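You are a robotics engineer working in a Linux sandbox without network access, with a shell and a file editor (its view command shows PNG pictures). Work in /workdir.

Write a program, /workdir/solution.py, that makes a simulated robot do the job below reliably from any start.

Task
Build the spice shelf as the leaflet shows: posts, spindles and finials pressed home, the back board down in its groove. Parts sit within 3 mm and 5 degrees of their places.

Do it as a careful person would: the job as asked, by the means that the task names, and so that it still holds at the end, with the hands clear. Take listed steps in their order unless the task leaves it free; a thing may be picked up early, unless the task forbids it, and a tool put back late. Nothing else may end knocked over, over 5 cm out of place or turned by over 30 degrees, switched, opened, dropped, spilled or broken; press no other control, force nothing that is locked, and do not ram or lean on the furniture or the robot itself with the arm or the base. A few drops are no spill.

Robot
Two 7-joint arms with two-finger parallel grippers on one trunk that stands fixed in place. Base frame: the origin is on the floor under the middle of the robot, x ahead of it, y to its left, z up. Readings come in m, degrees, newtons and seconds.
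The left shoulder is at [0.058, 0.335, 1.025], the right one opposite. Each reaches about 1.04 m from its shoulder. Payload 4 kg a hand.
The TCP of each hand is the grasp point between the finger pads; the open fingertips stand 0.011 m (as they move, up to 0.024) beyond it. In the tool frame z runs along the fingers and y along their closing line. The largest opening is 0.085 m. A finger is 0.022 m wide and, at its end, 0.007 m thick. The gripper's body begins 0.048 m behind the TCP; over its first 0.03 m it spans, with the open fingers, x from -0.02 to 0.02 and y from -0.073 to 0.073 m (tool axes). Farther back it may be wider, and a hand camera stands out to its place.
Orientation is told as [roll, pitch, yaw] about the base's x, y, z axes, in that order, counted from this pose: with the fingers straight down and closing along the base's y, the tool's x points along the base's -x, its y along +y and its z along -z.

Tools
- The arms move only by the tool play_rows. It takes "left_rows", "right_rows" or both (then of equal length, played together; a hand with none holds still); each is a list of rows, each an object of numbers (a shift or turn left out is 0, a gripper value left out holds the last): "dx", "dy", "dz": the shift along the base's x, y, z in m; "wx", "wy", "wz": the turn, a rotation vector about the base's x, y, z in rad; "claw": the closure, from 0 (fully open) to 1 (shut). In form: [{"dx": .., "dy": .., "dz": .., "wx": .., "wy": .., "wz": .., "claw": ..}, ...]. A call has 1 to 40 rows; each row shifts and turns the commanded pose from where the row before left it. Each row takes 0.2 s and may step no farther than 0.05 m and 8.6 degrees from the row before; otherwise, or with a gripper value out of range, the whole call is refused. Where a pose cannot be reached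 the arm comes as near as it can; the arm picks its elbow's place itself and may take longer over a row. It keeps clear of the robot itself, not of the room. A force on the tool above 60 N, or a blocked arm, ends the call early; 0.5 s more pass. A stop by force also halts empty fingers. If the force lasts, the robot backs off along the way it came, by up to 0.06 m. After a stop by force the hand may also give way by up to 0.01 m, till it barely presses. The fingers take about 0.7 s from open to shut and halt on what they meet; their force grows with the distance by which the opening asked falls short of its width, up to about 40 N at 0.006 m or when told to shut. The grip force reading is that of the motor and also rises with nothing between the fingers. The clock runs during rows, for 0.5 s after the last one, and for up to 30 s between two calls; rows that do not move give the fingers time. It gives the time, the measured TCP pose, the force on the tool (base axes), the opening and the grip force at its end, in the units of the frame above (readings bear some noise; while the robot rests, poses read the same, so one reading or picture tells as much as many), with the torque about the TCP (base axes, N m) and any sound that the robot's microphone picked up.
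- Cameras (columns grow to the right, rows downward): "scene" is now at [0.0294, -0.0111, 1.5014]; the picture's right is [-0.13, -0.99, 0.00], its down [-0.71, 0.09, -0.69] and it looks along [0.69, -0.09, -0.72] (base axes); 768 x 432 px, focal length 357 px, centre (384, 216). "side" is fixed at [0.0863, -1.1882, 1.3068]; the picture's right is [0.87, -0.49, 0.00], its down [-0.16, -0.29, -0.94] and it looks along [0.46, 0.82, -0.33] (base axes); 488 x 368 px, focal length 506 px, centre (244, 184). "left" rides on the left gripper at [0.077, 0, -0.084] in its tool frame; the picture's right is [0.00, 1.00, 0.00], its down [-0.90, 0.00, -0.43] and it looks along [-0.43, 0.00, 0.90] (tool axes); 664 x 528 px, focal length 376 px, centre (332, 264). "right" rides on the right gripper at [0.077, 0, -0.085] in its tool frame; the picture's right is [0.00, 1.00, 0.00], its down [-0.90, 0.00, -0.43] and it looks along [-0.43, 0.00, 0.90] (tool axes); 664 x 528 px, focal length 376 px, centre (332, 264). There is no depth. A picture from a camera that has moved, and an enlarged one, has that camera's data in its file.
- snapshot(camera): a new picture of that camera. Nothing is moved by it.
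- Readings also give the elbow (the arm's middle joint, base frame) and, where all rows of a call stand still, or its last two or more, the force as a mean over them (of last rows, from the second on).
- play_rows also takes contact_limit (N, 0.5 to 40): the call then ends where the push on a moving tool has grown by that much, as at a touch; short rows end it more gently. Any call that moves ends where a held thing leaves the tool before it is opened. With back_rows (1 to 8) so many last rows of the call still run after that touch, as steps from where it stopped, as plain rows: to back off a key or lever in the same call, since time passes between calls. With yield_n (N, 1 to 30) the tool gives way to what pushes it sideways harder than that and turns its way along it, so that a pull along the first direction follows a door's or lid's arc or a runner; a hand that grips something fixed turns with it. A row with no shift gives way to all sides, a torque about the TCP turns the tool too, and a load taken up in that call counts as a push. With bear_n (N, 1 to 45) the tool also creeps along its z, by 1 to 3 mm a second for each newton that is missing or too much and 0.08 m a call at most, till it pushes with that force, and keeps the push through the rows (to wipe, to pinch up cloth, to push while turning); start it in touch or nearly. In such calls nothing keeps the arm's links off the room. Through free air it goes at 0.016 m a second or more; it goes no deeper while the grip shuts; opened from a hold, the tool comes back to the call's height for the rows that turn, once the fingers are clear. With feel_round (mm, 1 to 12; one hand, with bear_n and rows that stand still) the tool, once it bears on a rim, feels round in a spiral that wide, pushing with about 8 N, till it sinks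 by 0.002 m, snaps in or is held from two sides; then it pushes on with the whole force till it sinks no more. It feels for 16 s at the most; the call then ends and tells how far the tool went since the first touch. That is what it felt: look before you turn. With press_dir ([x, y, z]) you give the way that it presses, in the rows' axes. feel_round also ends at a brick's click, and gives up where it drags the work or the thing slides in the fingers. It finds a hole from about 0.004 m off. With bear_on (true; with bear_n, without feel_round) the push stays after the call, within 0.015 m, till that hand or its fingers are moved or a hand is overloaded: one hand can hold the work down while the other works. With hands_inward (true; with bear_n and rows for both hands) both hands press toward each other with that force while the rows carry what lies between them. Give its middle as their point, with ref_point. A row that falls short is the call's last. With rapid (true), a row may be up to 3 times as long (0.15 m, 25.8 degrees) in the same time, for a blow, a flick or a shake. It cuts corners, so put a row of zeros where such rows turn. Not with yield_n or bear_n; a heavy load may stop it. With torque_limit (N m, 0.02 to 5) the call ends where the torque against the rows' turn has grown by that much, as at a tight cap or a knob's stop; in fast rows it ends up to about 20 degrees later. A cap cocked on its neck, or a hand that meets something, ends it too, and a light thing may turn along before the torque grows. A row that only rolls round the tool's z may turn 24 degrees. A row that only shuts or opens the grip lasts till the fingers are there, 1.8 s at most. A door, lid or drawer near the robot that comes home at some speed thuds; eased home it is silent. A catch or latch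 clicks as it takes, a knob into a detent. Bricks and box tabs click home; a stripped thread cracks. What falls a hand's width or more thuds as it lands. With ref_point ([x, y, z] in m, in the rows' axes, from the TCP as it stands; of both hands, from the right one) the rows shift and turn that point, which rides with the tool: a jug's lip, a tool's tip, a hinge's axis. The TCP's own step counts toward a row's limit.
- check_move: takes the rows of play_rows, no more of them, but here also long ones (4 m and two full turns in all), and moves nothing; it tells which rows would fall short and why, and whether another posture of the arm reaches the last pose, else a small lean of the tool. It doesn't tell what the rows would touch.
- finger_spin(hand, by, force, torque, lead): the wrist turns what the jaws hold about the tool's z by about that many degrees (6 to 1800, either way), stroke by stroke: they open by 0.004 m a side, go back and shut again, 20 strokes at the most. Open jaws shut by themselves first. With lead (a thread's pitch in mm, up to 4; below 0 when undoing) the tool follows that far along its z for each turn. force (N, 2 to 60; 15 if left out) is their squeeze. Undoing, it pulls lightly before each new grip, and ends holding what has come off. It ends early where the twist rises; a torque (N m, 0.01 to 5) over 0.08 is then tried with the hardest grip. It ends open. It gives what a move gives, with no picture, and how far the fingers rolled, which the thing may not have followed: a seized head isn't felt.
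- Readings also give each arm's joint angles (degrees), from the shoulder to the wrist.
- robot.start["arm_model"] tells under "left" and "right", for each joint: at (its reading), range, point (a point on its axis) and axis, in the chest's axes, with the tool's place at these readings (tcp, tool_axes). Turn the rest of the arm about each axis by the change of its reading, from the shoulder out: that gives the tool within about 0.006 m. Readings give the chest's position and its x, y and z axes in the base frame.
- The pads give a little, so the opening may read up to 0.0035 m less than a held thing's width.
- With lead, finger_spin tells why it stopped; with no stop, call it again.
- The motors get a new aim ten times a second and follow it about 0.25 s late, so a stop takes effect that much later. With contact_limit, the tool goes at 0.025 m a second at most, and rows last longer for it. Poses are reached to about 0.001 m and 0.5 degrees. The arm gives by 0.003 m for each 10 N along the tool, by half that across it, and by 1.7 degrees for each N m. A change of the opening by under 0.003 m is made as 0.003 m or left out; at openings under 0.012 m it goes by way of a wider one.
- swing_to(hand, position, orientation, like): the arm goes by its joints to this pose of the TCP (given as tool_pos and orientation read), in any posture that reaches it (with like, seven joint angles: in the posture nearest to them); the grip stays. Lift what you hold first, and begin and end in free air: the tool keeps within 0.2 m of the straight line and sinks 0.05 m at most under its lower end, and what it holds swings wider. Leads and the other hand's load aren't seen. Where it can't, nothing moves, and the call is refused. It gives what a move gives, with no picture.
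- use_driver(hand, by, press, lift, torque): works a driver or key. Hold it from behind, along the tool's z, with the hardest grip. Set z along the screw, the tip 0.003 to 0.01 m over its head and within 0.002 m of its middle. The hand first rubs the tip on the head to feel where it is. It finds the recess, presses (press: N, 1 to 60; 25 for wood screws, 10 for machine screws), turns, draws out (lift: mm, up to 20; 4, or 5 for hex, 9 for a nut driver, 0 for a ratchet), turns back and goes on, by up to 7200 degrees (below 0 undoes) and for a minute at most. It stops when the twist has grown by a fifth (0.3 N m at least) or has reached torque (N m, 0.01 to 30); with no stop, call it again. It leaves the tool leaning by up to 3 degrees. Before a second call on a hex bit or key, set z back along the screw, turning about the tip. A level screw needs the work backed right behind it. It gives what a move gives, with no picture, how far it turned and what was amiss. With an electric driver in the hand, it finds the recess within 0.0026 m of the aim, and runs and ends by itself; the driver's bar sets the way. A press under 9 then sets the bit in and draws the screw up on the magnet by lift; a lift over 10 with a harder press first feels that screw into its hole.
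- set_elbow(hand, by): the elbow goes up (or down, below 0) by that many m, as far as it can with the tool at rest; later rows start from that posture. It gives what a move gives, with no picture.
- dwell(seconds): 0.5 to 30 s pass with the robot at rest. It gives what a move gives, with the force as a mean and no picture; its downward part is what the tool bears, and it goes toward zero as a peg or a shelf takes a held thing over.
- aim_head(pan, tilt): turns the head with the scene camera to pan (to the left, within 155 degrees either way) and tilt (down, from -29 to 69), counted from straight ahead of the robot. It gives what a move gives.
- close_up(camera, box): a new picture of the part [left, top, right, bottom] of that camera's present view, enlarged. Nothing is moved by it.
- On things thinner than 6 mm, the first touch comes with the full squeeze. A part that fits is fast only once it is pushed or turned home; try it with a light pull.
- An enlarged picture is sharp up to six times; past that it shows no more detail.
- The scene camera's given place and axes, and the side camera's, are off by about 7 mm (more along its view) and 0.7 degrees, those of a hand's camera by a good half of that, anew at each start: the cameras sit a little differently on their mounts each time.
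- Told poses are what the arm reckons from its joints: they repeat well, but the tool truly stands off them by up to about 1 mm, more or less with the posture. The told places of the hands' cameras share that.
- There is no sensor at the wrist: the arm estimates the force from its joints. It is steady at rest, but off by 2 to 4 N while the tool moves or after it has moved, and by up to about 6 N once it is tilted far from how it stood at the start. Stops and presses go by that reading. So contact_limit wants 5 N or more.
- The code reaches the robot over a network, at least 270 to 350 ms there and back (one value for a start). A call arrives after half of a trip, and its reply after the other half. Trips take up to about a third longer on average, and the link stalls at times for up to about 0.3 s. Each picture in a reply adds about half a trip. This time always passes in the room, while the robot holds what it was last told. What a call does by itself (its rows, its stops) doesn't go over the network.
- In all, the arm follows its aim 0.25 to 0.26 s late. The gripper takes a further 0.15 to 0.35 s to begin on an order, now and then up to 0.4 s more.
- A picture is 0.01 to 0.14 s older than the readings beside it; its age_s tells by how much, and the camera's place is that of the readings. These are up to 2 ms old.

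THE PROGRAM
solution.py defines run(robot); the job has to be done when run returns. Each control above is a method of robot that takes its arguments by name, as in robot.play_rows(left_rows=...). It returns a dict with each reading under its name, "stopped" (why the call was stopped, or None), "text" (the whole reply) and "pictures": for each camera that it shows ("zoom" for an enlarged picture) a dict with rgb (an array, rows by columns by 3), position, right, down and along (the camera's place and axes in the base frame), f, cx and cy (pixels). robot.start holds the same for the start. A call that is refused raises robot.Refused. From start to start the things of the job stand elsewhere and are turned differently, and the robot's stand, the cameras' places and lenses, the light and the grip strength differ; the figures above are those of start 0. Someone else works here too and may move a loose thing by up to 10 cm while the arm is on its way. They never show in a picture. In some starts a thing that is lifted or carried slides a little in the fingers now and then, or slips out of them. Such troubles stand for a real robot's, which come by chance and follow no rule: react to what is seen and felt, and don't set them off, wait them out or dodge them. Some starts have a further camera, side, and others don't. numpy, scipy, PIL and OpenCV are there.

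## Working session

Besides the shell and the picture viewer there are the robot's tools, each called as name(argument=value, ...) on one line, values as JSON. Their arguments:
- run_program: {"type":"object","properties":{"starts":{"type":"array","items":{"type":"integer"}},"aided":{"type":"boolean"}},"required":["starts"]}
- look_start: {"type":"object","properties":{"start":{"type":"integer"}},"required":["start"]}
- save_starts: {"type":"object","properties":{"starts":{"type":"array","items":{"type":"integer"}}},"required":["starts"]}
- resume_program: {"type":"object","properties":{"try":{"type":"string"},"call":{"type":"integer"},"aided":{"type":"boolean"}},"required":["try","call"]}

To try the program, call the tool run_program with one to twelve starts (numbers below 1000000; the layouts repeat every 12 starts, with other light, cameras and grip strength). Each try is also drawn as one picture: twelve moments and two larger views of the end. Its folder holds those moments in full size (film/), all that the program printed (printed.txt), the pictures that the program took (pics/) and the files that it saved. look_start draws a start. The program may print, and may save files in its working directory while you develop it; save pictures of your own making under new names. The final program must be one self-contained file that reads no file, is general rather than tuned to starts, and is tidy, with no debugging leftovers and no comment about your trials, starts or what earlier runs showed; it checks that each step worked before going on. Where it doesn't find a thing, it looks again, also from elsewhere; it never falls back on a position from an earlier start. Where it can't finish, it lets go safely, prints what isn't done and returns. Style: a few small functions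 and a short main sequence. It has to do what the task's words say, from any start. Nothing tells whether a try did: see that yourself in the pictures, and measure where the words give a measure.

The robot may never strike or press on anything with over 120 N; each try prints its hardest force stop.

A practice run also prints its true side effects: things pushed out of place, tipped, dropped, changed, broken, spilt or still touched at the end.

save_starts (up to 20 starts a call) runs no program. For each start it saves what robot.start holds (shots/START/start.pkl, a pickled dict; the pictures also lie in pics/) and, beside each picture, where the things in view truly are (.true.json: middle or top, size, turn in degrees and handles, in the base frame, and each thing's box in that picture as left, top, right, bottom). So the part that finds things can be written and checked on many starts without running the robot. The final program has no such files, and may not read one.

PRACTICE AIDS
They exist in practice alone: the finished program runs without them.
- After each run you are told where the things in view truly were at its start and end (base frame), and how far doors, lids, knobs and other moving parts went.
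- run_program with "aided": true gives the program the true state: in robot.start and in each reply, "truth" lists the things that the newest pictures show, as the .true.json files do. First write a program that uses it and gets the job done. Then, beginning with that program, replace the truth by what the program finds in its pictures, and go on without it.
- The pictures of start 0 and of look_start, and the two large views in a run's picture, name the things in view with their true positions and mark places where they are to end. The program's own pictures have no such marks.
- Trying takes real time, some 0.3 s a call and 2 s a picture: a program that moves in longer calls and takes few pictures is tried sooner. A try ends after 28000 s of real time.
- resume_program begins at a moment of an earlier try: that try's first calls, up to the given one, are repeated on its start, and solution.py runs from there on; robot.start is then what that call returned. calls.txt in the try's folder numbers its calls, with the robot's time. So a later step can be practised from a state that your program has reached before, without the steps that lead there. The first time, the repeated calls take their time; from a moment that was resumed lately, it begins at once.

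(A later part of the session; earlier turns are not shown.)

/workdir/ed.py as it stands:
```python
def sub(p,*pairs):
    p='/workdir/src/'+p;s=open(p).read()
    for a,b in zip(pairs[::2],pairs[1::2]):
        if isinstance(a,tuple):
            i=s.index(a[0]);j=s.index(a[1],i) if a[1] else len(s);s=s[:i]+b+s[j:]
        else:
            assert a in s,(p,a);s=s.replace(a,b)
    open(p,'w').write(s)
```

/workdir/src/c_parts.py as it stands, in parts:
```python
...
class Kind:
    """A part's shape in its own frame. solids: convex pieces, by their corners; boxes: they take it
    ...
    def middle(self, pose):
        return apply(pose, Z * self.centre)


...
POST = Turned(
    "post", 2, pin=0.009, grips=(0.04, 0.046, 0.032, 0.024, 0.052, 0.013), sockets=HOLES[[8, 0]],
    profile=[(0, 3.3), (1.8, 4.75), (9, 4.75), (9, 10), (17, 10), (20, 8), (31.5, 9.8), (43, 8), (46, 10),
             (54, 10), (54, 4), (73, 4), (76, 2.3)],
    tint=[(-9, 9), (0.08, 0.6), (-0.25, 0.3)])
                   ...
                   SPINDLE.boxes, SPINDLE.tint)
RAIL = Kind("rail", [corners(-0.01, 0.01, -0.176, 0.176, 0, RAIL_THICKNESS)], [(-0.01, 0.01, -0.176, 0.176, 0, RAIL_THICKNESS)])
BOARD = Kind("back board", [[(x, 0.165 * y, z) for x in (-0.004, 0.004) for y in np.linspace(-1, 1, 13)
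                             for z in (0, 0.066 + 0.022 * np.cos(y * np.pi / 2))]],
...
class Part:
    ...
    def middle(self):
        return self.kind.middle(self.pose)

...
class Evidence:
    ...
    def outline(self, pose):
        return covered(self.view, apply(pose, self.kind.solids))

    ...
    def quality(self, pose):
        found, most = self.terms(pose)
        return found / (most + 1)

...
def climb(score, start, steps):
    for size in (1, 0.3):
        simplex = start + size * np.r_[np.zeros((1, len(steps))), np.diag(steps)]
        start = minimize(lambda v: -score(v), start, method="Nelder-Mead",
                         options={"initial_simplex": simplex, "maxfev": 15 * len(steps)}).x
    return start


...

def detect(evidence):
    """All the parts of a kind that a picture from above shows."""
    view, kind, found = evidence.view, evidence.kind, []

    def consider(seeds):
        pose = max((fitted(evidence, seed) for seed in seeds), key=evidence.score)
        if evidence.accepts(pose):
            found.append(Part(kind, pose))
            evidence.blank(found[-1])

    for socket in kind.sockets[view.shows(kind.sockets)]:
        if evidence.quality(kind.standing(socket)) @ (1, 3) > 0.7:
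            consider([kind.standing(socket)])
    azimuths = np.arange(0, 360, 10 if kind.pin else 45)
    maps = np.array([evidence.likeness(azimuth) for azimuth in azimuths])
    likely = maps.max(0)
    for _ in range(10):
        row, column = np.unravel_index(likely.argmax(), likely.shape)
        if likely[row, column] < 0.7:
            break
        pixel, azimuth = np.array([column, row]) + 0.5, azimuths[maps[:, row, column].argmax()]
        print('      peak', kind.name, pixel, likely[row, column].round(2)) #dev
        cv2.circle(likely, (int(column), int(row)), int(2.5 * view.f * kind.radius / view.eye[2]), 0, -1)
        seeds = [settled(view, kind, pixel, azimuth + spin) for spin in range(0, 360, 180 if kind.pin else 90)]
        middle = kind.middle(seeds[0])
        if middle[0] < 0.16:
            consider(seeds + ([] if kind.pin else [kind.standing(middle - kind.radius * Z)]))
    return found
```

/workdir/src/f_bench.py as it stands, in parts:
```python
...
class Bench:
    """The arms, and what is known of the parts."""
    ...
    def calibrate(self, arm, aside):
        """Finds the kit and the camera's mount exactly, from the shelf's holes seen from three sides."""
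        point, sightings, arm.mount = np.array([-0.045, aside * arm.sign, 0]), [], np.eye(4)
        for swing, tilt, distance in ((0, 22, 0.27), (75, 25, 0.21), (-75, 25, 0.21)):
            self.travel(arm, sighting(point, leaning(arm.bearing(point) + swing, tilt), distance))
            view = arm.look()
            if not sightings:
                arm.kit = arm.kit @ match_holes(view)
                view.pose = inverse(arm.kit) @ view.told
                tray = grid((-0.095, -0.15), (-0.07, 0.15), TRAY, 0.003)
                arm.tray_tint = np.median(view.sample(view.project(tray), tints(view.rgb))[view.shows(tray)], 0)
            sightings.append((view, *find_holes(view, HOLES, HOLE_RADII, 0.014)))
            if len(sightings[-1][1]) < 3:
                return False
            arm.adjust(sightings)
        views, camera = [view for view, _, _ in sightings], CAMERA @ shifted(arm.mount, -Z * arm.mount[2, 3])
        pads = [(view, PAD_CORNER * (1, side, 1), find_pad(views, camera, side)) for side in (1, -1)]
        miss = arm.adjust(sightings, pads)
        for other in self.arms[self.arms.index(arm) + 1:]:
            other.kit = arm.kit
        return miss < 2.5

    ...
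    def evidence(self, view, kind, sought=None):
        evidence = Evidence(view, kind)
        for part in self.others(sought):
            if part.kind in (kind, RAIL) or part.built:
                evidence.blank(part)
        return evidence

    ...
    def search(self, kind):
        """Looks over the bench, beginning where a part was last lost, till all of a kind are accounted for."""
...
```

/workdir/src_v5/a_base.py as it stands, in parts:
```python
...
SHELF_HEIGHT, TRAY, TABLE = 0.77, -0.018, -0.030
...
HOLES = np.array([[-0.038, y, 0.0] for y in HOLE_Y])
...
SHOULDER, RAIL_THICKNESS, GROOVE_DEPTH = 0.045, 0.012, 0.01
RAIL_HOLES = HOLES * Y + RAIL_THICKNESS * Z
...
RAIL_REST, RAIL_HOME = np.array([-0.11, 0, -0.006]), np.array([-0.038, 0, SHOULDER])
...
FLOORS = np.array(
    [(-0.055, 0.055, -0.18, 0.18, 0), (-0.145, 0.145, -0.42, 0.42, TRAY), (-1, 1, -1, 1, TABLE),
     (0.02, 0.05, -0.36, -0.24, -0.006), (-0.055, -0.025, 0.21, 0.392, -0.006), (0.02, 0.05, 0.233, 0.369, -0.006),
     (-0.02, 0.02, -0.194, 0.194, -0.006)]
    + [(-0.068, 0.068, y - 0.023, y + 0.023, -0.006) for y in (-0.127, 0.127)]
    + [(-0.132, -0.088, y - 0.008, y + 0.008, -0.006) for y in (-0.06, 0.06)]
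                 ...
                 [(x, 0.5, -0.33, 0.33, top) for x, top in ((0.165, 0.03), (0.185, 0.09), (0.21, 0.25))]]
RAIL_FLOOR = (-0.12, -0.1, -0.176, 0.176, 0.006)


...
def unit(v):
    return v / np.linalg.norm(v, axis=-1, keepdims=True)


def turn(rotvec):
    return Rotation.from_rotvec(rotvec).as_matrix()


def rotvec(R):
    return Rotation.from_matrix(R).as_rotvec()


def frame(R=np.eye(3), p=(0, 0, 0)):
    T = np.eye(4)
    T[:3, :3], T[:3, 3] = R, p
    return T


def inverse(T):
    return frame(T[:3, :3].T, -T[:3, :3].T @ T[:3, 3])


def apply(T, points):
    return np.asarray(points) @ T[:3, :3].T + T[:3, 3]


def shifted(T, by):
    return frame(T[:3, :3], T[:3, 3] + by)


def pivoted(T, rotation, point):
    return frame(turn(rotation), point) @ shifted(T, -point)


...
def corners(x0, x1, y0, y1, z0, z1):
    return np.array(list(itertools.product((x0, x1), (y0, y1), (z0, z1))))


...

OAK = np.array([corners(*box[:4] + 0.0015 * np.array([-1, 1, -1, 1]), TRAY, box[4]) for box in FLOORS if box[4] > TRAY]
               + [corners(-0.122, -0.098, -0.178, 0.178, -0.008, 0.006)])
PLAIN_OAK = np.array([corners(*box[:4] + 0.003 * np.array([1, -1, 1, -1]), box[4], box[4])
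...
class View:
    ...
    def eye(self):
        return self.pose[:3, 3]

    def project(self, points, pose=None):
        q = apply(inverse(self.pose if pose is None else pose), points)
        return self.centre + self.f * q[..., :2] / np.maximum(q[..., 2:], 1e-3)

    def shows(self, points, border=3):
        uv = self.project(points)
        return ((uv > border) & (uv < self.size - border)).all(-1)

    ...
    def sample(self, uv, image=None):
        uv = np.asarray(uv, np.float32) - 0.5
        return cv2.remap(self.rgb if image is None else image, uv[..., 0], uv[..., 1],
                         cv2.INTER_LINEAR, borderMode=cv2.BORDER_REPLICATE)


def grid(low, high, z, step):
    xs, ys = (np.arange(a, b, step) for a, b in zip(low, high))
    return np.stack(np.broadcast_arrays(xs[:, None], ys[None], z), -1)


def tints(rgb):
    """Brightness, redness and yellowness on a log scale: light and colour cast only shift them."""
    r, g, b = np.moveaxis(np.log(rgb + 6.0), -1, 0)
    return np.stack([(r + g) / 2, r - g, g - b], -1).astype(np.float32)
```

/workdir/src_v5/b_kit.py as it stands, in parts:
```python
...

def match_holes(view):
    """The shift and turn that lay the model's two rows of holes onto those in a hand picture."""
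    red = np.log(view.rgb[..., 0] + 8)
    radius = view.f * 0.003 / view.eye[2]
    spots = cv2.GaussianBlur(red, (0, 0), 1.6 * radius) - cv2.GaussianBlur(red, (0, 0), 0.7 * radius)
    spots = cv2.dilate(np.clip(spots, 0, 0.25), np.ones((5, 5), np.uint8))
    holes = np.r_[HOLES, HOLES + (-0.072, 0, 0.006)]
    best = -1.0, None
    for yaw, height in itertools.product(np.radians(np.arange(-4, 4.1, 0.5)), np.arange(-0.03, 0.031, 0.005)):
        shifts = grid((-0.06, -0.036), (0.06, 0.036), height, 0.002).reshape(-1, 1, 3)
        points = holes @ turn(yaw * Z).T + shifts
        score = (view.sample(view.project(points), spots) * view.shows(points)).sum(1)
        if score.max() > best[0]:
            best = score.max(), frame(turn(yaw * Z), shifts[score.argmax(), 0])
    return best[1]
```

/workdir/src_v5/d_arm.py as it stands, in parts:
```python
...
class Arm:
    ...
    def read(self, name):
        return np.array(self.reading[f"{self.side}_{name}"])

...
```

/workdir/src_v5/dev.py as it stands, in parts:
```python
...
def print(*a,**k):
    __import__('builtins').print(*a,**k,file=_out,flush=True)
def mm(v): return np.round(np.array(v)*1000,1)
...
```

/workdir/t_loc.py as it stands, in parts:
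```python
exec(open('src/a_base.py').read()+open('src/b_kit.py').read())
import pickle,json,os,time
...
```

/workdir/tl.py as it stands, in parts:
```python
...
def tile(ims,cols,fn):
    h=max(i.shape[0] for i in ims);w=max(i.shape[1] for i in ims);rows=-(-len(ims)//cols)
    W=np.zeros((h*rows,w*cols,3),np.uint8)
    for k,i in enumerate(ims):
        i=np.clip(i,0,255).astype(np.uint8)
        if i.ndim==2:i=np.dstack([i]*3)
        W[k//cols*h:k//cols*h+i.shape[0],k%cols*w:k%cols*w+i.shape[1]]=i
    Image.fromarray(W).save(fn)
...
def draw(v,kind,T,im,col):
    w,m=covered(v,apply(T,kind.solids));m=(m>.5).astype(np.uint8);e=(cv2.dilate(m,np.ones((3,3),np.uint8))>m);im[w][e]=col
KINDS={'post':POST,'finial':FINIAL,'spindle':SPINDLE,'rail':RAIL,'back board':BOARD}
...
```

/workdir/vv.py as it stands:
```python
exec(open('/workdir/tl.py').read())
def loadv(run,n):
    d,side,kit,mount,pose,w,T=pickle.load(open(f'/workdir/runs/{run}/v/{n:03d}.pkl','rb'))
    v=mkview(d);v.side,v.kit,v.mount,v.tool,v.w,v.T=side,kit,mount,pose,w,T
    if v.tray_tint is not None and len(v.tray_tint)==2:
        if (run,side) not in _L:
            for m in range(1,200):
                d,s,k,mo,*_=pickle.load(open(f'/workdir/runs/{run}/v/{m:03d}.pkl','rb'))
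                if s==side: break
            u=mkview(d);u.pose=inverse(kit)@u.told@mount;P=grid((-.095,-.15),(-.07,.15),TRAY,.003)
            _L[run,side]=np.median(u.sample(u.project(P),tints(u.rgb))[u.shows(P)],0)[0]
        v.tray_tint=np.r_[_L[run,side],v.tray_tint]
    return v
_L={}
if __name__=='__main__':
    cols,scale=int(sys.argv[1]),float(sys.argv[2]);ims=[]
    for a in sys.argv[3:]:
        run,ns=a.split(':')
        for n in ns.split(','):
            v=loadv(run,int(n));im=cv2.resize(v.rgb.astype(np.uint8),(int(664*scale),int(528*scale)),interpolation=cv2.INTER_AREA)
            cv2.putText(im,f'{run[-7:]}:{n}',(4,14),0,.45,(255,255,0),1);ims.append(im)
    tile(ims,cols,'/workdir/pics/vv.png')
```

```bash
cd /workdir && grep -h -A1 DROPPED runs/020_*/log.txt runs/014_start15/log.txt | cut -c1-260 | sed 's/ q \[[^]]*\]//; s/  */ /g' ; echo; ./lg.sh runs/020_start301 | tail -1 | cut -c1-900; grep -A40 'PLAN back' runs/020_start301/log.txt | grep -v '^      ' | cut -c1-150 | sed 's/ q \[.*//; s/  */ /g' | head -24
```

```text
 play DROPPED r t 156.9 p [ 76.2 -354.2 41.4] off [-19.2 2.7 31.6] [ 2.3 6.1 13.5] F [-0.8 1.5 -0.7] w 0.0 stopped in row 5 (right hand): the held thing left the tool; the commanded pose is now the measured one
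 grip r t 158.4 p [ 76.1 -354.3 41.6] off [-0.1 -0.1 0.2] [ 0.1 0.1 -0.1] F [-0.9 1.5 -0.3] w 12.0
--
 play DROPPED r t 230.4 p [-89.8 -92.2 125.6] off [ -49.1 -319.4 101.4] [ -0.9 1.3 -88. ] F [-1.9 1.9 -2.7] w 0.0 heard: thud stopped in row 22 (right hand): the held thing left the tool; the commanded pose is now the mea
 grip r t 231.8 p [-89.7 -91.9 125.6] off [0.1 0.3 0. ] [ 0. 0.1 -0. ] F [-2.4 2. -2.6] w 11.8
--
 play DROPPED r t 770.8 p [ -59.6 -308.3 82.8] off [10.1 77.1 74.7] [ -7.5 46.5 -28.3] F [-2.1 -0.2 0.3] w 0.0 stopped in row 12 (right hand): the held thing left the tool; the commanded pose is now the measured one
 grip r t 772.2 p [ -59.8 -308.1 83. ] off [-0.2 0.2 0.2] [0. 0. 0.] F [-3.3 0.5 0. ] w 11.8
--
 play DROPPED l t 320.4 p [ 14.1 255.5 127.3] off [-18.5 -43.5 101.1] [ 0. 1.2 -13.1] F [1.6 1.2 1.9] w 0.0 stopped in row 9 (left hand): the held thing left the tool; the commanded pose is now the measured one
 grip l t 321.8 p [ 14.2 255.1 127.6] off [ 0.1 -0.4 0.3] [-0. 0.1 -0. ] F [1.7 0.7 2.2] w 11.9
--
 play DROPPED l t 559.4 p [-18.3 228.4 116.9] off [ -51.6 -118.9 90.5] [ 0.4 1.5 -43.2] F [0.4 0.3 0.7] w 0.0 heard: thud stopped in row 11 (left hand): the held thing left the tool; the commanded pose is now the measured one
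 grip l t 560.8 p [-18.4 228.3 116.9] off [-0.1 -0.1 0. ] [0.1 0.1 0. ] F [-0.2 0.7 0.7] w 11.9
--
 play DROPPED l t 148.9 p [-116.8 -296.5 65.7] off [ 3.2 4.5 60.8] [ 4.2 2. -2. ] F [-0.9 2.2 -1.8] w 0.0 stopped in row 4 (left hand): the held thing left the tool; the commanded pose is now the measured one
 grip l t 150.4 p [-116.8 -296.7 65.9] off [ 0. -0.1 0.2] [-0.1 -0.1 0. ] F [-0.6 2.3 -1.9] w 12.0
--
 play DROPPED l t 351.9 p [ -3.7 196.3 116.9] off [ -38.1 -103.4 90.4] [ 0.4 -0.2 -44.7] F [ 1.3 1.1 -0.9] w 0.0 stopped in row 11 (left hand): the held thing left the tool; the commanded pose is now the measured one
 grip l t 353.5 p [ -4.5 196.3 117.2] off [-0.8 0.1 0.3] [0. 0.1 0.1] F [ 1.1 0.5 -0.7] w 12.0
--
 play DROPPED l t 492.5 p [-42.4 1.9 98.9] off [68.6 -1.1 85.9] [ 0.3 -0.2 -0.2] F [-0.5 -1. -0.8] w 0.0 stopped in row 7 (left hand): the held thing left the tool; the commanded pose is now the measured one
Stopped: a part slipped out of the fingers. Not done: the rail, the finials, the back board.
--
 play DROPPED l t 443.6 p [-38.4 184.8 121.2] off [ -69.6 -161.9 95.1] [ 0.5 1.3 -59.4] F [-2.7 -0.3 1.4] w 0.0 heard: thud stopped in row 14 (left hand): the held thing left the tool; the commanded pose is now the meas
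 grip l t 445.1 p [-38.6 184.8 121.7] off [-0.2 -0. 0.5] [-0.1 0.1 -0. ] F [-2.3 -0.2 1.1] w 12.1
--
 play DROPPED r t 245.9 p [-89.5 -60.9 105.3] off [ -43.8 -336.2 79.7] [ 0.3 -0.2 -59.8] F [-2.6 0.6 0.7] w 0.0 stopped in row 18 (right hand): the held thing left the tool; the commanded pose is now the measured
PLAN spindle left direct w14 cost 1.4 part [ 35. 255. 16.] [0. 0. 1.] 

br 7.7 [108 0 22] [-0.11 0 0.99];flat [0.7 0.4 -0.6];wall 1.6;depth [37.1 1.5 -10.3] [0.1 0.21 0.31];The shelf is built.
PLAN back board right direct w8 cost 7.7 part [108. 0. 22.] [-0.11 0. 0.99] 
 pick p[103 -47 68] tilt 45 az 84 cam az 96 z 0.7 | place p[ 38 -48 77] tilt 45 az 90 cam az 90 z 0.7 | hold [-27.6 -0. 94.9]
 grip r t 535.6 p [ 0.5 -12.8 220.3] off [0. 0. 0.1] [0. 0. 0.] F [ 0.7 -1. 0.2] w 35.5
 play r t 540.0 p [ 91.2 -48.5 118.7] off [ 1.2 -0.6 0.3] [-0.1 0.1 0.1] F [ 0.1 -3.5 1.5] w 35.5
 view 48
 shift [0. 0. 0.]
 play r t 542.3 p [ 91.6 -47.4 98. ] off [-0.3 0.4 -0.4] [-0.1 0.1 0.1] F [-1.1 -3.6 0.6] w 35.5
 play r t 544.8 p [102.3 -47.3 67.9] off [-0.4 -0.2 -0.5] [ 0.4 0. -0.1] F [-0.4 -3.4 2.2] w 35.5
 grip r t 546.5 p [101.6 -47.2 68.2] off [-0.7 0.1 0.3] [-0. 0.2 0. ] F [-1.5 -3.2 2.1] w 8.0
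 took 8.0 [-27.9 -0. 95. ]
 play r t 548.0 p [101.5 -47.3 72. ] off [-0.5 -0. 0.1] [-0.2 0.2 0. ] F [-1.5 -4. 0.7] w 8.0
 play r t 549.5 p [101. -47. 76.6] off [-0.5 0.2 0.7] [-0.1 0.1 0.1] F [-0.4 -4. 1.7] w 8.0
 play r t 550.8 p [101.2 -47.5 80.3] off [-0. -0.1 0.4] [-0.1 0.1 0.1] F [ 0.8 -2.6 0.7] w 8.0
 play r t 552.3 p [100.3 -46.8 83.6] off [-0.1 0.3 -0.3] [-0.1 -0. -0. ] F [ 0.6 -2.3 0.6] w 8.0
 play r t 553.7 p [100.5 -47.6 87.9] off [ 0.2 -0.1 0.1] [-0.1 0.1 0.1] F [ 1. -2.1 0.2] w 8.0
 play r t 555.2 p [ 99. -47. 92.6] off [-0.6 0.1 0.8] [-0.1 -0. -0. ] F [ 0.6 -1.5 0.5] w 8.0
 play r t 556.6 p [100.2 -47.3 96.1] off [ 0.1 -0. 0.3] [-0.1 -0. -0. ] F [ 0.8 -1.8 -0.4] w 8.0
 play r t 558.0 p [100.2 -47.3 96.2] off [ 0. -0. 0.1] [ 0. -0. 0.] F [ 0.9 -1.7 -0.3] w 8.0
 play r t 560.2 p [ 20.3 -47.5 102.6] off [ 0.3 -0. 0.7] [-0.2 -0.1 0.2] F [ 1.3 -2.5 0.8] w 8.0
 play r t 562.4 p [ 20.7 -47.1 86.3] off [ 0.4 0.4 13.7] [0.6 0. 0.1] F [ 2.2 -3.7 0.9] w 8.0
 flat [ 0.7 0.4 -0.6]
 play r t 564.4 p [ 31.6 -55.6 103.4] off [ 0.6 -0.1 -0.3] [0.7 0. 0. ] F [ 0. -2.3 0.2] w 8.0
 view 49 | board [36 -9 59] tilt 6
 inhand 49 [0 0 0] tilt 6
```

```bash
cd /workdir && cp -r src src_v5b && cat tl.py && ./lg.sh runs/021_start401 | grep -B2 "arm's way" | cut -c1-700 | head -8; grep -h 'stopped' runs/021_start401/log.txt | grep -v 'as much as' | cut -c1-220 | sed 's/ q \[[^]]*\]//; s/  */ /g' | head -5
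```

```text
import pickle,glob,sys
src=''.join(open(f).read() for f in sorted(glob.glob('/workdir/src/[a-z]_*.py')))+open('/workdir/src/dev.py').read()
exec(src)
from PIL import Image
def mkview(d):
    v=View.__new__(View);v.__dict__.update(d);v.rgb=v.rgb.astype(np.float32);return v
def load9(i):
    side,kit,mount,views,T=pickle.load(open(f'/workdir/runs/009_start{i}/views.pkl','rb'))
    out=[]
    for tag,d in views:
        v=mkview(d);v.pose=inverse(kit)@v.told@(np.eye(4) if tag=='scene' else mount);out.append(v)
    return side,kit,mount,out,T
def tile(ims,cols,fn):
    h=max(i.shape[0] for i in ims);w=max(i.shape[1] for i in ims);rows=-(-len(ims)//cols)
    W=np.zeros((h*rows,w*cols,3),np.uint8)
    for k,i in enumerate(ims):
        i=np.clip(i,0,255).astype(np.uint8)
        if i.ndim==2:i=np.dstack([i]*3)
        W[k//cols*h:k//cols*h+i.shape[0],k%cols*w:k%cols*w+i.shape[1]]=i
    Image.fromarray(W).save(fn)
def prep(v,mount,w=.085,tint=None):
    v.hidden=hand_mask(v,v.pose@inverse(CAMERA@mount),w);v.tray_tint=tint;v.scores=[]
def traytint(v):
    P=np.concatenate([grid((-.095,-.15),(-.07,.15),TRAY,.003),grid((-.143,-.15),(-.128,.15),TRAY,.003)])
    return np.median(v.sample(v.project(P),tints(v.rgb))[v.shows(P)],0)[1:]
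def draw(v,kind,T,im,col):
    w,m=covered(v,apply(T,kind.solids));m=(m>.5).astype(np.uint8);e=(cv2.dilate(m,np.ones((3,3),np.uint8))>m);im[w][e]=col
KINDS={'post':POST,'finial':FINIAL,'spindle':SPINDLE,'rail':RAIL,'back board':BOARD}
class Fake:
    def __init__(s,i): s.start=pickle.load(open(f'/workdir/shots/{i}/start.pkl','rb'))
def fakebench(i):
    side,kit,mount,views,T=pickle.load(open(f'/workdir/runs/009_start{i}/views.pkl','rb'))
    b=Bench.__new__(Bench);rb=Fake(i);b.arms=[Arm(rb,s,kit) for s in('left','right')];b.busy=b.arms[side=='right'];b.chance=np.random.default_rng(0)
    b.rail,b.board=Part(RAIL, frame(p=RAIL_REST)), Part(BOARD, frame(p=BOARD_REST))
    b.parts=[b.rail,b.board]+[Part(SPINDLE,SPINDLE.standing(p)) for p in SPINDLE_RESTS]
    b.parts+=[Part(KINDS[n],P) for n,P in pickle.load(open(f'/workdir/lay/lay{i}.pkl','rb'))]
    return b
pl 2.9 [-115 646 -20] [0.42 0.91 0];SEEN 42 post False [-113 650 -20] err [-75 490 -49] 90;SEEN 43 post False [-113 650 -20] err [-75 490 -49] 90;holes 0;holes 0;SEEN 44 post None [-94 611 -20] err [-56 450 -49] 90;SEEN 44 post None [-71 891 -20] err [-33 730 -49] 90
pl 3.0 [-99 612 -20] [1 -0.09 0];play l t 309.8 p [-92.9 610.3 59.8] F [-0.4 -0 -0.6] w 31.4 left hand out of reach, approached as far as the arm can: row 14 (row 14: joint 6, 7 at its end (1 is at the shoulder); short by 0.011 m and;SEEN 45 post False [-94 611 -20] err [-56 450 -49] 90;SEEN 46 post False [-94 611 -20] err [-56 450 -49] 90
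pl relay 6.9 [-71 886 -20] [0.1 0.99 0];SEEN 47 post False [-71 891 -20] err [-33 730 -49] 90;play l t 327.8 p [-87.6 849.5 57.7] F [0.3 -1.4 -0.4] w 30.7 stops so far: 1 stopped in row 10 : the arm was blocked (hand on something outside);play l t 330.3 p [-86.5 834.4 65.3] F [1.5 -1.9 -4.6] w 30.0 stops so far: 2 stopped in row 6 : the arm was blocked (hand on something outside);play l t 332.8 p [-86.8 845.6 61.9] F [1.8 0.6 -3.9] w 30.0 stops so far: 3 stopped in row 6 : the arm was blocked (hand on something outside);play l t 335.3 p [-88.7 832.8 66.9] F [1.7 -1 -3.9] w 30.4 stops so far: 4 stopped in row 6 : the arm was blocked (hand on something outside);;RESULT fail the corner posts so
--
sl 0.6 [-40 324 16];;INJECT spindle [-50 117 85] 15 23;play l t 494.2 p [-93.8 198.6 112.7] F [-1.2 -0.1 -1] w 85.1 left hand out of reach, approached as far as the arm can: row 6 (row 6: joint 6, 7 at its end (1 is at the shoulder); short by 0.004 m and ;DATA spindle [66, 67, 68, 69]
sl 6.5 [-78 195 -11] [-0.52 0.85 0];play l t 513.0 p [-105.8 185.9 111.2] F [-1.5 -1.1 -1.1] w 24.4 left hand out of reach, approached as far as the arm can: row 6 (row 6: joint 6, 7 at its end (1 is at the shoulder); short by 0.006 m a;play l t 514.6 p [-107.2 186.2 109.7] F [-2.3 -0.6 -1.4] w 24.4 left hand out of reach, approached as far as the arm can: row 1 (row 1: joint 6, 7 at its end (1 is at the shoulder); short by 0.014 m a;play l t 515.6 p [-107 186 110.6] F [-1.3 -0.9 -2.1] w 24.4 left hand out of reach, approached as far as the arm can: row 1 (row 1: joint 6, 7 at its end (1 is at the shoulder); short by 0.025 m and 4
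sl 6.5 [-79 195 -11] [-0.52 0.86 0];play l t 523.5 p [-98.8 196.3 134.3] F [-1.5 -0.9 -1.2] w 24.8 left hand out of reach, approached as far as the arm can: row 3 (row 3: joint 2, 7 at its end (1 is at the shoulder); short by 0.014 m an;play l t 527.7 p [-93.1 202.5 153.7] F [-2.3 -0.5 -1.4] w 24.8 left hand out of reach, approached as far as the arm can: row 4 (row 4: joint 2, 6, 7 at its end (1 is at the shoulder); short by 0.028 m;;RESULT fail the spindles something is in the arm's way
--
 play l t 327.8 p [-87.6 849.5 57.7] off [ 1.7 -9.8 -53.1] [-4.9 1.7 0.2] F [ 0.3 -1.4 -0.4] w 30.7 stops so far: 1 stopped in row 10 (left hand): the arm was blocked (hand 
 play l t 330.3 p [-86.5 834.4 65.3] off [ 1.1 -15.1 -62.4] [-7. -1.7 -0.9] F [ 1.5 -1.9 -4.6] w 30.0 stops so far: 2 stopped in row 6 (left hand): the arm was blocked (hand o
 play l t 332.8 p [-86.8 845.6 61.9] off [ 2.5 -13.7 -48.9] [-4.3 -0.2 -0.2] F [ 1.8 0.6 -3.9] w 30.0 stops so far: 3 stopped in row 6 (left hand): the arm was blocked (hand o
 play l t 335.3 p [-88.7 832.8 66.9] off [ -1.9 -12.8 -65. ] [-8. -1.1 -1.3] F [ 1.7 -1. -3.9] w 30.4 stops so far: 4 stopped in row 6 (left hand): the arm was blocked (hand o
 play l t 523.5 p [-98.8 196.3 134.3] off [-13.5 -9.6 79.4] [ 9.1 2. -4.5] F [-1.5 -0.9 -1.2] w 24.8 left hand out of reach, approached as far as the arm can: row 3 (row 3: j
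```

```bash
cd /workdir && python3 vv.py 3 0.6 021_start401:43,44,47; grep -h '^    play.* l t' runs/021_start401/log.txt | awk '{t=$4; if ((t>296 && t<345) || (t>488&&t<516)) print}' | sed 's/off \[.*\] F \[[^]]*\]//; s/  */ /g' | cut -c1-130 | awk 'NR%2==0'; grep -lc 'out of reach' runs/02[01]*/log.txt | wc -l; grep -c 'out of reach' runs/02[01]*/log.txt | grep -v ':0'
```

```text
 play l t 309.8 p [-92.9 610.3 59.8] w 31.4 q [-102 81 -87 63 -97 -117 175] left hand out of reach, approached as far as the arm c
 play l t 323.9 p [-62.2 879.2 48.5] w 30.7 q [-117 80 -82 55 -81 -81 111]
 play l t 330.3 p [-86.5 834.4 65.3] w 30.0 q [-128 82 -94 63 -91 -81 143] stops so far: 2 stopped in row 6 (left hand): the arm w
 play l t 335.3 p [-88.7 832.8 66.9] w 30.4 q [-129 83 -96 64 -91 -81 144] stops so far: 4 stopped in row 6 (left hand): the arm w
 play l t 344.6 p [-40. 231.9 56.7] w 24.4 q [ -81 77 -94 102 -103 -91 154] stops so far: 4
 play l t 494.2 p [-93.8 198.6 112.7] w 85.1 q [ -79 106 -141 118 -96 -117 176] left hand out of reach, approached as far as the a
 play l t 499.9 p [-130.2 124.7 110.7] w 85.1 q [ -68 106 -141 119 -98 -117 175] stops so far: 4
 play l t 505.3 p [-133.7 156.1 190.3] w 85.1 q [ -79 90 -136 115 -111 -106 175] stops so far: 4
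 play l t 514.6 p [-107.2 186.2 109.7] w 24.4 q [ -78 123 -158 131 -90 -117 175] left hand out of reach, approached as far as the 
2
runs/021_start400/log.txt:55
runs/021_start401/log.txt:45
```

View /workdir/pics/vv.png

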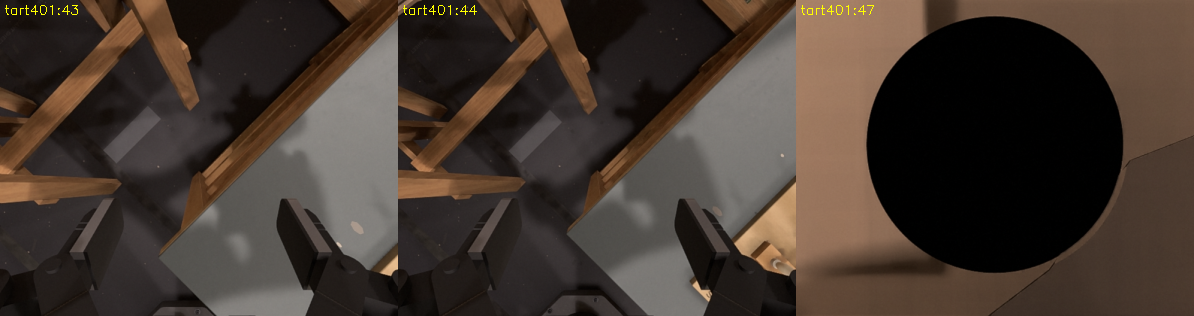

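```bash
cd /workdir && python3 - <<'E'
import re,glob,numpy as np
for d in sorted(glob.glob('runs/02[01]_*')):
    Q=[];first=None
    for l in open(d+'/log.txt'):
        m=re.search(r'(play|swing) (\w) t (\S+) p (\[[^]]*\]).* q \[([^]]*)\]',l)
        if m:
            q=list(map(int,m.group(5).split()));Q.append(q)
            if 'out of reach' in l and not first: first=(m.group(2),m.group(3),m.group(4),q,l.split('can:')[1][:60])
    Q=np.array(Q);print(d[5:],Q[:,1].min(),Q[:,1].max(),abs(Q[:,2]).max(),abs(Q[:,4]).max(),Q[:,5].min(),Q[:,5].max(),abs(Q[:,6]).max(),first or '')
E
python3 - <<'E'
import pickle
s=pickle.load(open('/workdir/shots/0/start.pkl','rb'))
print([j['range'] for j in s['arm_model']['left']['joints']] if 'joints' in s['arm_model']['left'] else s['arm_model']['left']['range'])
E
```

```text
020_start300 13 74 51 54 17 87 117 
020_start301 14 87 67 61 -49 84 94 
020_start302 14 84 81 161 12 95 127 
020_start303 15 87 89 125 -49 90 156 
020_start304 14 83 72 65 -46 94 125 
020_start305 11 80 60 42 19 105 130 
020_start306 15 70 73 130 -44 87 158 
020_start307 14 75 49 32 13 104 101 
020_start308 14 85 54 75 -22 85 99 
020_start309 14 82 70 53 -49 85 113 
020_start310 14 84 55 52 -49 89 94 
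020_start311 15 88 80 121 -48 89 162 
021_start400 14 87 130 149 -118 90 176 ('r', '218.1', '[ -15.  -385.4   33.8]', [23, 85, 101, 64, 92, -96, -175], ' row 17 (row 17: joint 7 at its end (1 is at the shoulder); ')
021_start401 14 126 163 131 -118 88 176 ('l', '203.8', '[-36.6 154.5 106.9]', [-42, 70, -62, 58, -124, -118, 176], ' row 20 (row 20: joint 6, 7 at its end (1 is at the shoulder')
021_start402 14 84 53 40 -42 84 105 
021_start403 11 75 86 44 0 104 102 
021_start404 14 84 69 78 -60 95 109 
021_start405 14 87 76 66 -50 84 125 
021_start406 14 85 51 68 -18 90 118 
021_start407 14 84 74 54 -46 92 125 
021_start408 14 105 103 164 18 104 156 
021_start409 14 87 66 78 -49 92 95 
021_start410 14 87 100 161 -40 101 125 
021_start411 14 86 93 150 -91 81 164 
[[-175.0, 175.0], [-126.0, 126.0], [-175.0, 175.0], [2.0, 145.0], [-175.0, 175.0], [-117.0, 117.0], [-175.0, 175.0]]
```

```bash
cd /workdir && python3 - <<'E'
exec(open('tl.py').read())
for i in range(12):
    print(i,[(n[0],mm(KINDS[n].middle(P))[:2].round().astype(int).tolist()) for n,P in pickle.load(open(f'lay/lay{i}.pkl','rb'))])
E
python3 - <<'E'
import sys;sys.path.insert(0,'/workdir')
from ed import sub
sub('a_base.py',
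 'RAIL_FLOOR = (-0.12, -0.1, -0.176, 0.176, 0.006)\n','',
 '''OAK = np.array([corners(*box[:4] + 0.0015 * np.array([-1, 1, -1, 1]), TRAY, box[4]) for box in FLOORS if box[4] > TRAY]
               + [corners(-0.122, -0.098, -0.178, 0.178, -0.008, 0.006)])''',
 '''OAK = np.array([corners(*box[:4] + 0.0015 * np.array([-1, 1, -1, 1]), TRAY, box[4]) for box in FLOORS if box[4] > TRAY])''',
 '''def pivoted(''','''def withdrawn(tool, distance):
    """The tool's pose drawn upward, in the plane between its fingers."""
    return shifted(tool, distance * unit(Z - tool[2, 1] * tool[:3, 1]))


def pivoted(''')
sub('b_kit.py',
 ('def match_holes',None),
'''def dark_spots(view):
    """How much each pixel looks like the middle of a small hole."""
    red, radius = np.log(view.rgb[..., 0] + 8), view.f * 0.003 / view.eye[2]
    spots = cv2.GaussianBlur(red, (0, 0), 1.6 * radius) - cv2.GaussianBlur(red, (0, 0), 0.7 * radius)
    return np.clip(spots, 0, 0.25)


def match_holes(views, holes, low, high, most_yaw):
    """The turn, and the shift within bounds, that lay a pattern of holes onto those in hand pictures."""
    maps = [cv2.dilate(dark_spots(view), np.ones((5, 5), np.uint8)) for view in views]
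    best, yaws = (-1.0, None), np.radians(np.arange(-most_yaw, most_yaw + 0.1, 0.5))
    for yaw, height in itertools.product(yaws, np.arange(low[2], high[2], 0.005)):
        shifts = grid(low[:2], high[:2], height, 0.002).reshape(-1, 1, 3)
        points = holes @ turn(yaw * Z).T + shifts
        score = sum(view.sample(view.project(points), spots) * view.shows(points)
                    for view, spots in zip(views, maps)).sum(1)
        if score.max() > best[0]:
            best = score.max(), frame(turn(yaw * Z), shifts[score.argmax(), 0])
    return best[1]
''')
sub('f_bench.py','arm.kit = arm.kit @ match_holes(view)',
 '''holes, doubt = np.r_[HOLES, RAIL_HOLES + RAIL_REST], np.array([0.06, 0.036, 0.03])
                arm.kit = arm.kit @ match_holes([view], holes, -doubt, doubt + 0.001 * Z, 4)''')
E
cat > /workdir/trail.py <<'E'
exec(open('/workdir/vv.py').read().split("if __name__")[0])
P_=__import__('builtins').print
print=lambda *a,**k:None
def case(f):
    run=f.split('/')[-3];name,views,others,at=pickle.load(open(f,'rb'))
    if name!='rail': return
    V=[loadv(run,n) for n in views[:3]];v=V[0]
    t=[t for t in v.T if 'rail' in t['name']][0];c=apply(inverse(v.kit),t['centre'])
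    t0=time.time()
    b=Bench.__new__(Bench);b.parts=[]
    for n,p,bu in others: q=Part(KINDS[n],p);q.built=bu;b.parts.append(q)
    pose=fallen_rail([b.evidence(v,RAIL) for v in V])
    ims=[]
    for v in V:
        im=v.rgb.copy();draw(v,RAIL,pose,im,(0,255,255));u=v.project(c).astype(int).clip((200,45),(664-200,528-45));ims.append(im[u[1]-45:u[1]+45,u[0]-200:u[0]+200])
    return run[-3:],mm(c).round(),t['tilt'],mm(RAIL.middle(pose)-c),np.degrees(rotvec(pose[:3,:3])).round(),np.round(DBG,2),round(time.time()-t0,1),ims
if __name__=='__main__':
    from multiprocessing import Pool
    with Pool(2) as p: R=[r for r in p.map(case,sorted(sum([glob.glob(f'/workdir/runs/{a}_start*/v/*.data') for a in sys.argv[1:]],[]))) if r]
    for r in R: P_(*r[:-1])
    tile(sum([r[-1] for r in R if r[2]>5 or abs(r[3]).max()>2][:8],[]),3,'/workdir/pics/vv.png')
E
python3 - <<'E'
exec(open('/workdir/vv.py').read().split("if __name__")[0])
# rail tint
for f in sorted(glob.glob('/workdir/runs/021_start*/v/*.data')):
    run=f.split('/')[-3];name,views,others,at=pickle.load(open(f,'rb'))
    if name!='rail': continue
    v=loadv(run,views[0]);t=[t for t in v.T if 'rail' in t['name']][0];c=apply(inverse(v.kit),t['centre'])
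    P=c+grid((-.003,.01),(.003,.03),.006,.001);T=v.sample(v.project(P),tints(v.rgb)).reshape(-1,3)-v.tray_tint
    __import__('builtins').print(run[-3:],len(views),np.median(T,0).round(2),end='; ')
E
```

```text
0 [('p', [58, -231]), ('p', [107, -348]), ('f', [-30, -240]), ('f', [-204, -107])]
1 [('p', [69, -228]), ('p', [117, -380]), ('f', [15, -222]), ('f', [-135, -265])]
2 [('p', [17, -219]), ('p', [63, -405]), ('f', [-102, -262]), ('f', [-199, -285])]
3 [('p', [53, -230]), ('p', [69, -362]), ('f', [-12, -268]), ('f', [-124, -237])]
4 [('p', [66, -404]), ('p', [130, -206]), ('f', [-69, -228]), ('f', [-202, -190])]
5 [('p', [98, -266]), ('p', [125, -317]), ('f', [-109, -243]), ('f', [-33, -204])]
6 [('p', [121, -200]), ('p', [41, -383]), ('f', [-92, -230]), ('f', [-131, -220])]
7 [('p', [105, -245]), ('p', [78, -394]), ('f', [-83, -221]), ('f', [-128, -260])]
8 [('p', [125, -306]), ('p', [89, -327]), ('f', [-11, -236]), ('f', [-119, -202])]
9 [('p', [64, -315]), ('p', [100, -200]), ('f', [-47, -330]), ('f', [-196, 11])]
10 [('p', [19, -229]), ('p', [104, -318]), ('f', [-82, -268]), ('f', [-138, -251])]
11 [('p', [81, -187]), ('p', [48, -386]), ('f', [-96, -213]), ('f', [-118, -259])]
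400 5 [-0.25  0.18  0.11]; 401 5 [0.07 0.12 0.03]; 402 5 [-0.11  0.14  0.04]; 403 5 [-0.04  0.15  0.08]; 404 5 [-0.52  0.19  0.18]; 405 5 [-0.13  0.16  0.14]; 406 5 [-0.14  0.18  0.15]; 407 5 [0.14 0.13 0.02]; 408 5 [-0.31  0.2   0.14]; 409 5 [0.03 0.12 0.02]; 410 5 [-0.09  0.13  0.04]; 411 5 [-0.02  0.13  0.02]; 
```

```bash
cd /workdir && python3 - <<'E'
import sys;sys.path.insert(0,'/workdir')
from ed import sub
sub('c_parts.py',
 ('RAIL = Kind(','BOARD = Kind('),
'''RAIL_BOX = (-0.01, 0.01, -0.176, 0.176, 0, RAIL_THICKNESS)
RAIL = Kind("rail", [corners(*RAIL_BOX)], [RAIL_BOX], POST.tint)
''',
 '''def detect(evidence):''',
'''def fallen_rail(evidences):
    """The rail's pose from pictures taken from several sides: roughly by its holes, then by its outline."""
    row = match_holes([evidence.view for evidence in evidences], HOLES * Y,
                      (-0.22, -0.02, -0.02), (0.08, 0.02, 0.075), 6)

    def posed(v):
        return row @ frame(turn(v[2:]), (v[0], 0, v[1])) @ frame(p=-RAIL_THICKNESS * Z)

    def score(v):
        return sum(evidence.score(posed(v)) for evidence in evidences)

    fits = [climb(score, np.array([0, 0, 0, roll, 0]), [0.002, 0.002, 0.01, 0.2, 0.01]) for roll in (-1.2, -0.6, 0, 0.6, 1.2)]
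    global DBG; DBG = np.r_[np.array([score(f) for f in fits]) / max(map(score, fits)), np.mean([e.quality(posed(max(fits, key=score))) for e in evidences], 0)] #dev
    return posed(max(fits, key=score))


def detect(evidence):''')
E
nproc; python3 trail.py 021
```

```text
2
400 [-118.   -0.    1.] 0 [-0.   2.5 -0.8] [ 0. -3.  4.] [0.85 0.99 1.   1.   0.95 0.56 0.45] 13.8
401 [-110.   -2.    0.] 0 [-0.3 -0.3 -0.6] [ 0.  3. -0.] [0.91 1.   1.   0.9  0.88 0.57 0.5 ] 12.2
402 [-83.  -0.   1.] 180 [-0.8  0.4  0.5] [-0. -2. -1.] [0.93 0.93 1.   0.93 0.84 0.56 0.43] 13.1
403 [-109.    2.   -0.] 0 [ 0.5 -3.9 -1.3] [ 0. -3. -1.] [0.95 1.   0.97 0.94 0.94 0.7  0.43] 12.1
404 [-112.    2.    0.] 0 [ 0.3  1.7 -0.1] [0. 1. 0.] [0.85 1.   1.   0.95 0.9  0.66 0.43] 15.2
405 [-62.   1.   3.] 35 [ 0.3 -1.  -1.3] [  0. -37.  -0.] [1.   1.   0.97 0.98 0.98 0.83 0.38] 14.1
406 [-79.  -0.  -6.] 141 [0.3 0.  0.6] [ 0. 40.  0.] [0.87 0.98 0.87 1.   1.   0.81 0.42] 14.0
407 [-106.    2.    0.] 0 [ 0.9 -1.6 -0.6] [0. 0. 0.] [0.87 1.   1.   0.92 0.91 0.55 0.41] 14.4
408 [-78.  -0.  -6.] 141 [-0.1 -1.7 -0.2] [ 0. 40.  0.] [0.98 0.98 1.   1.   1.   0.88 0.47] 12.2
409 [-114.   -2.    0.] 0 [-0.4  0.3 -0.3] [-0.  2. -2.] [1.   1.   1.   0.9  0.89 0.62 0.45] 14.2
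410 [-110.    0.   -0.] 0 [ 0.1 -0.3 -0.5] [ 0.  2. -1.] [0.92 1.   1.   0.92 0.91 0.65 0.45] 13.3
411 [-110.    1.    0.] 0 [ 0.4 -2.8 -0. ] [ 0. -4.  1.] [0.88 0.94 1.   1.   0.94 0.52 0.42] 14.7
```

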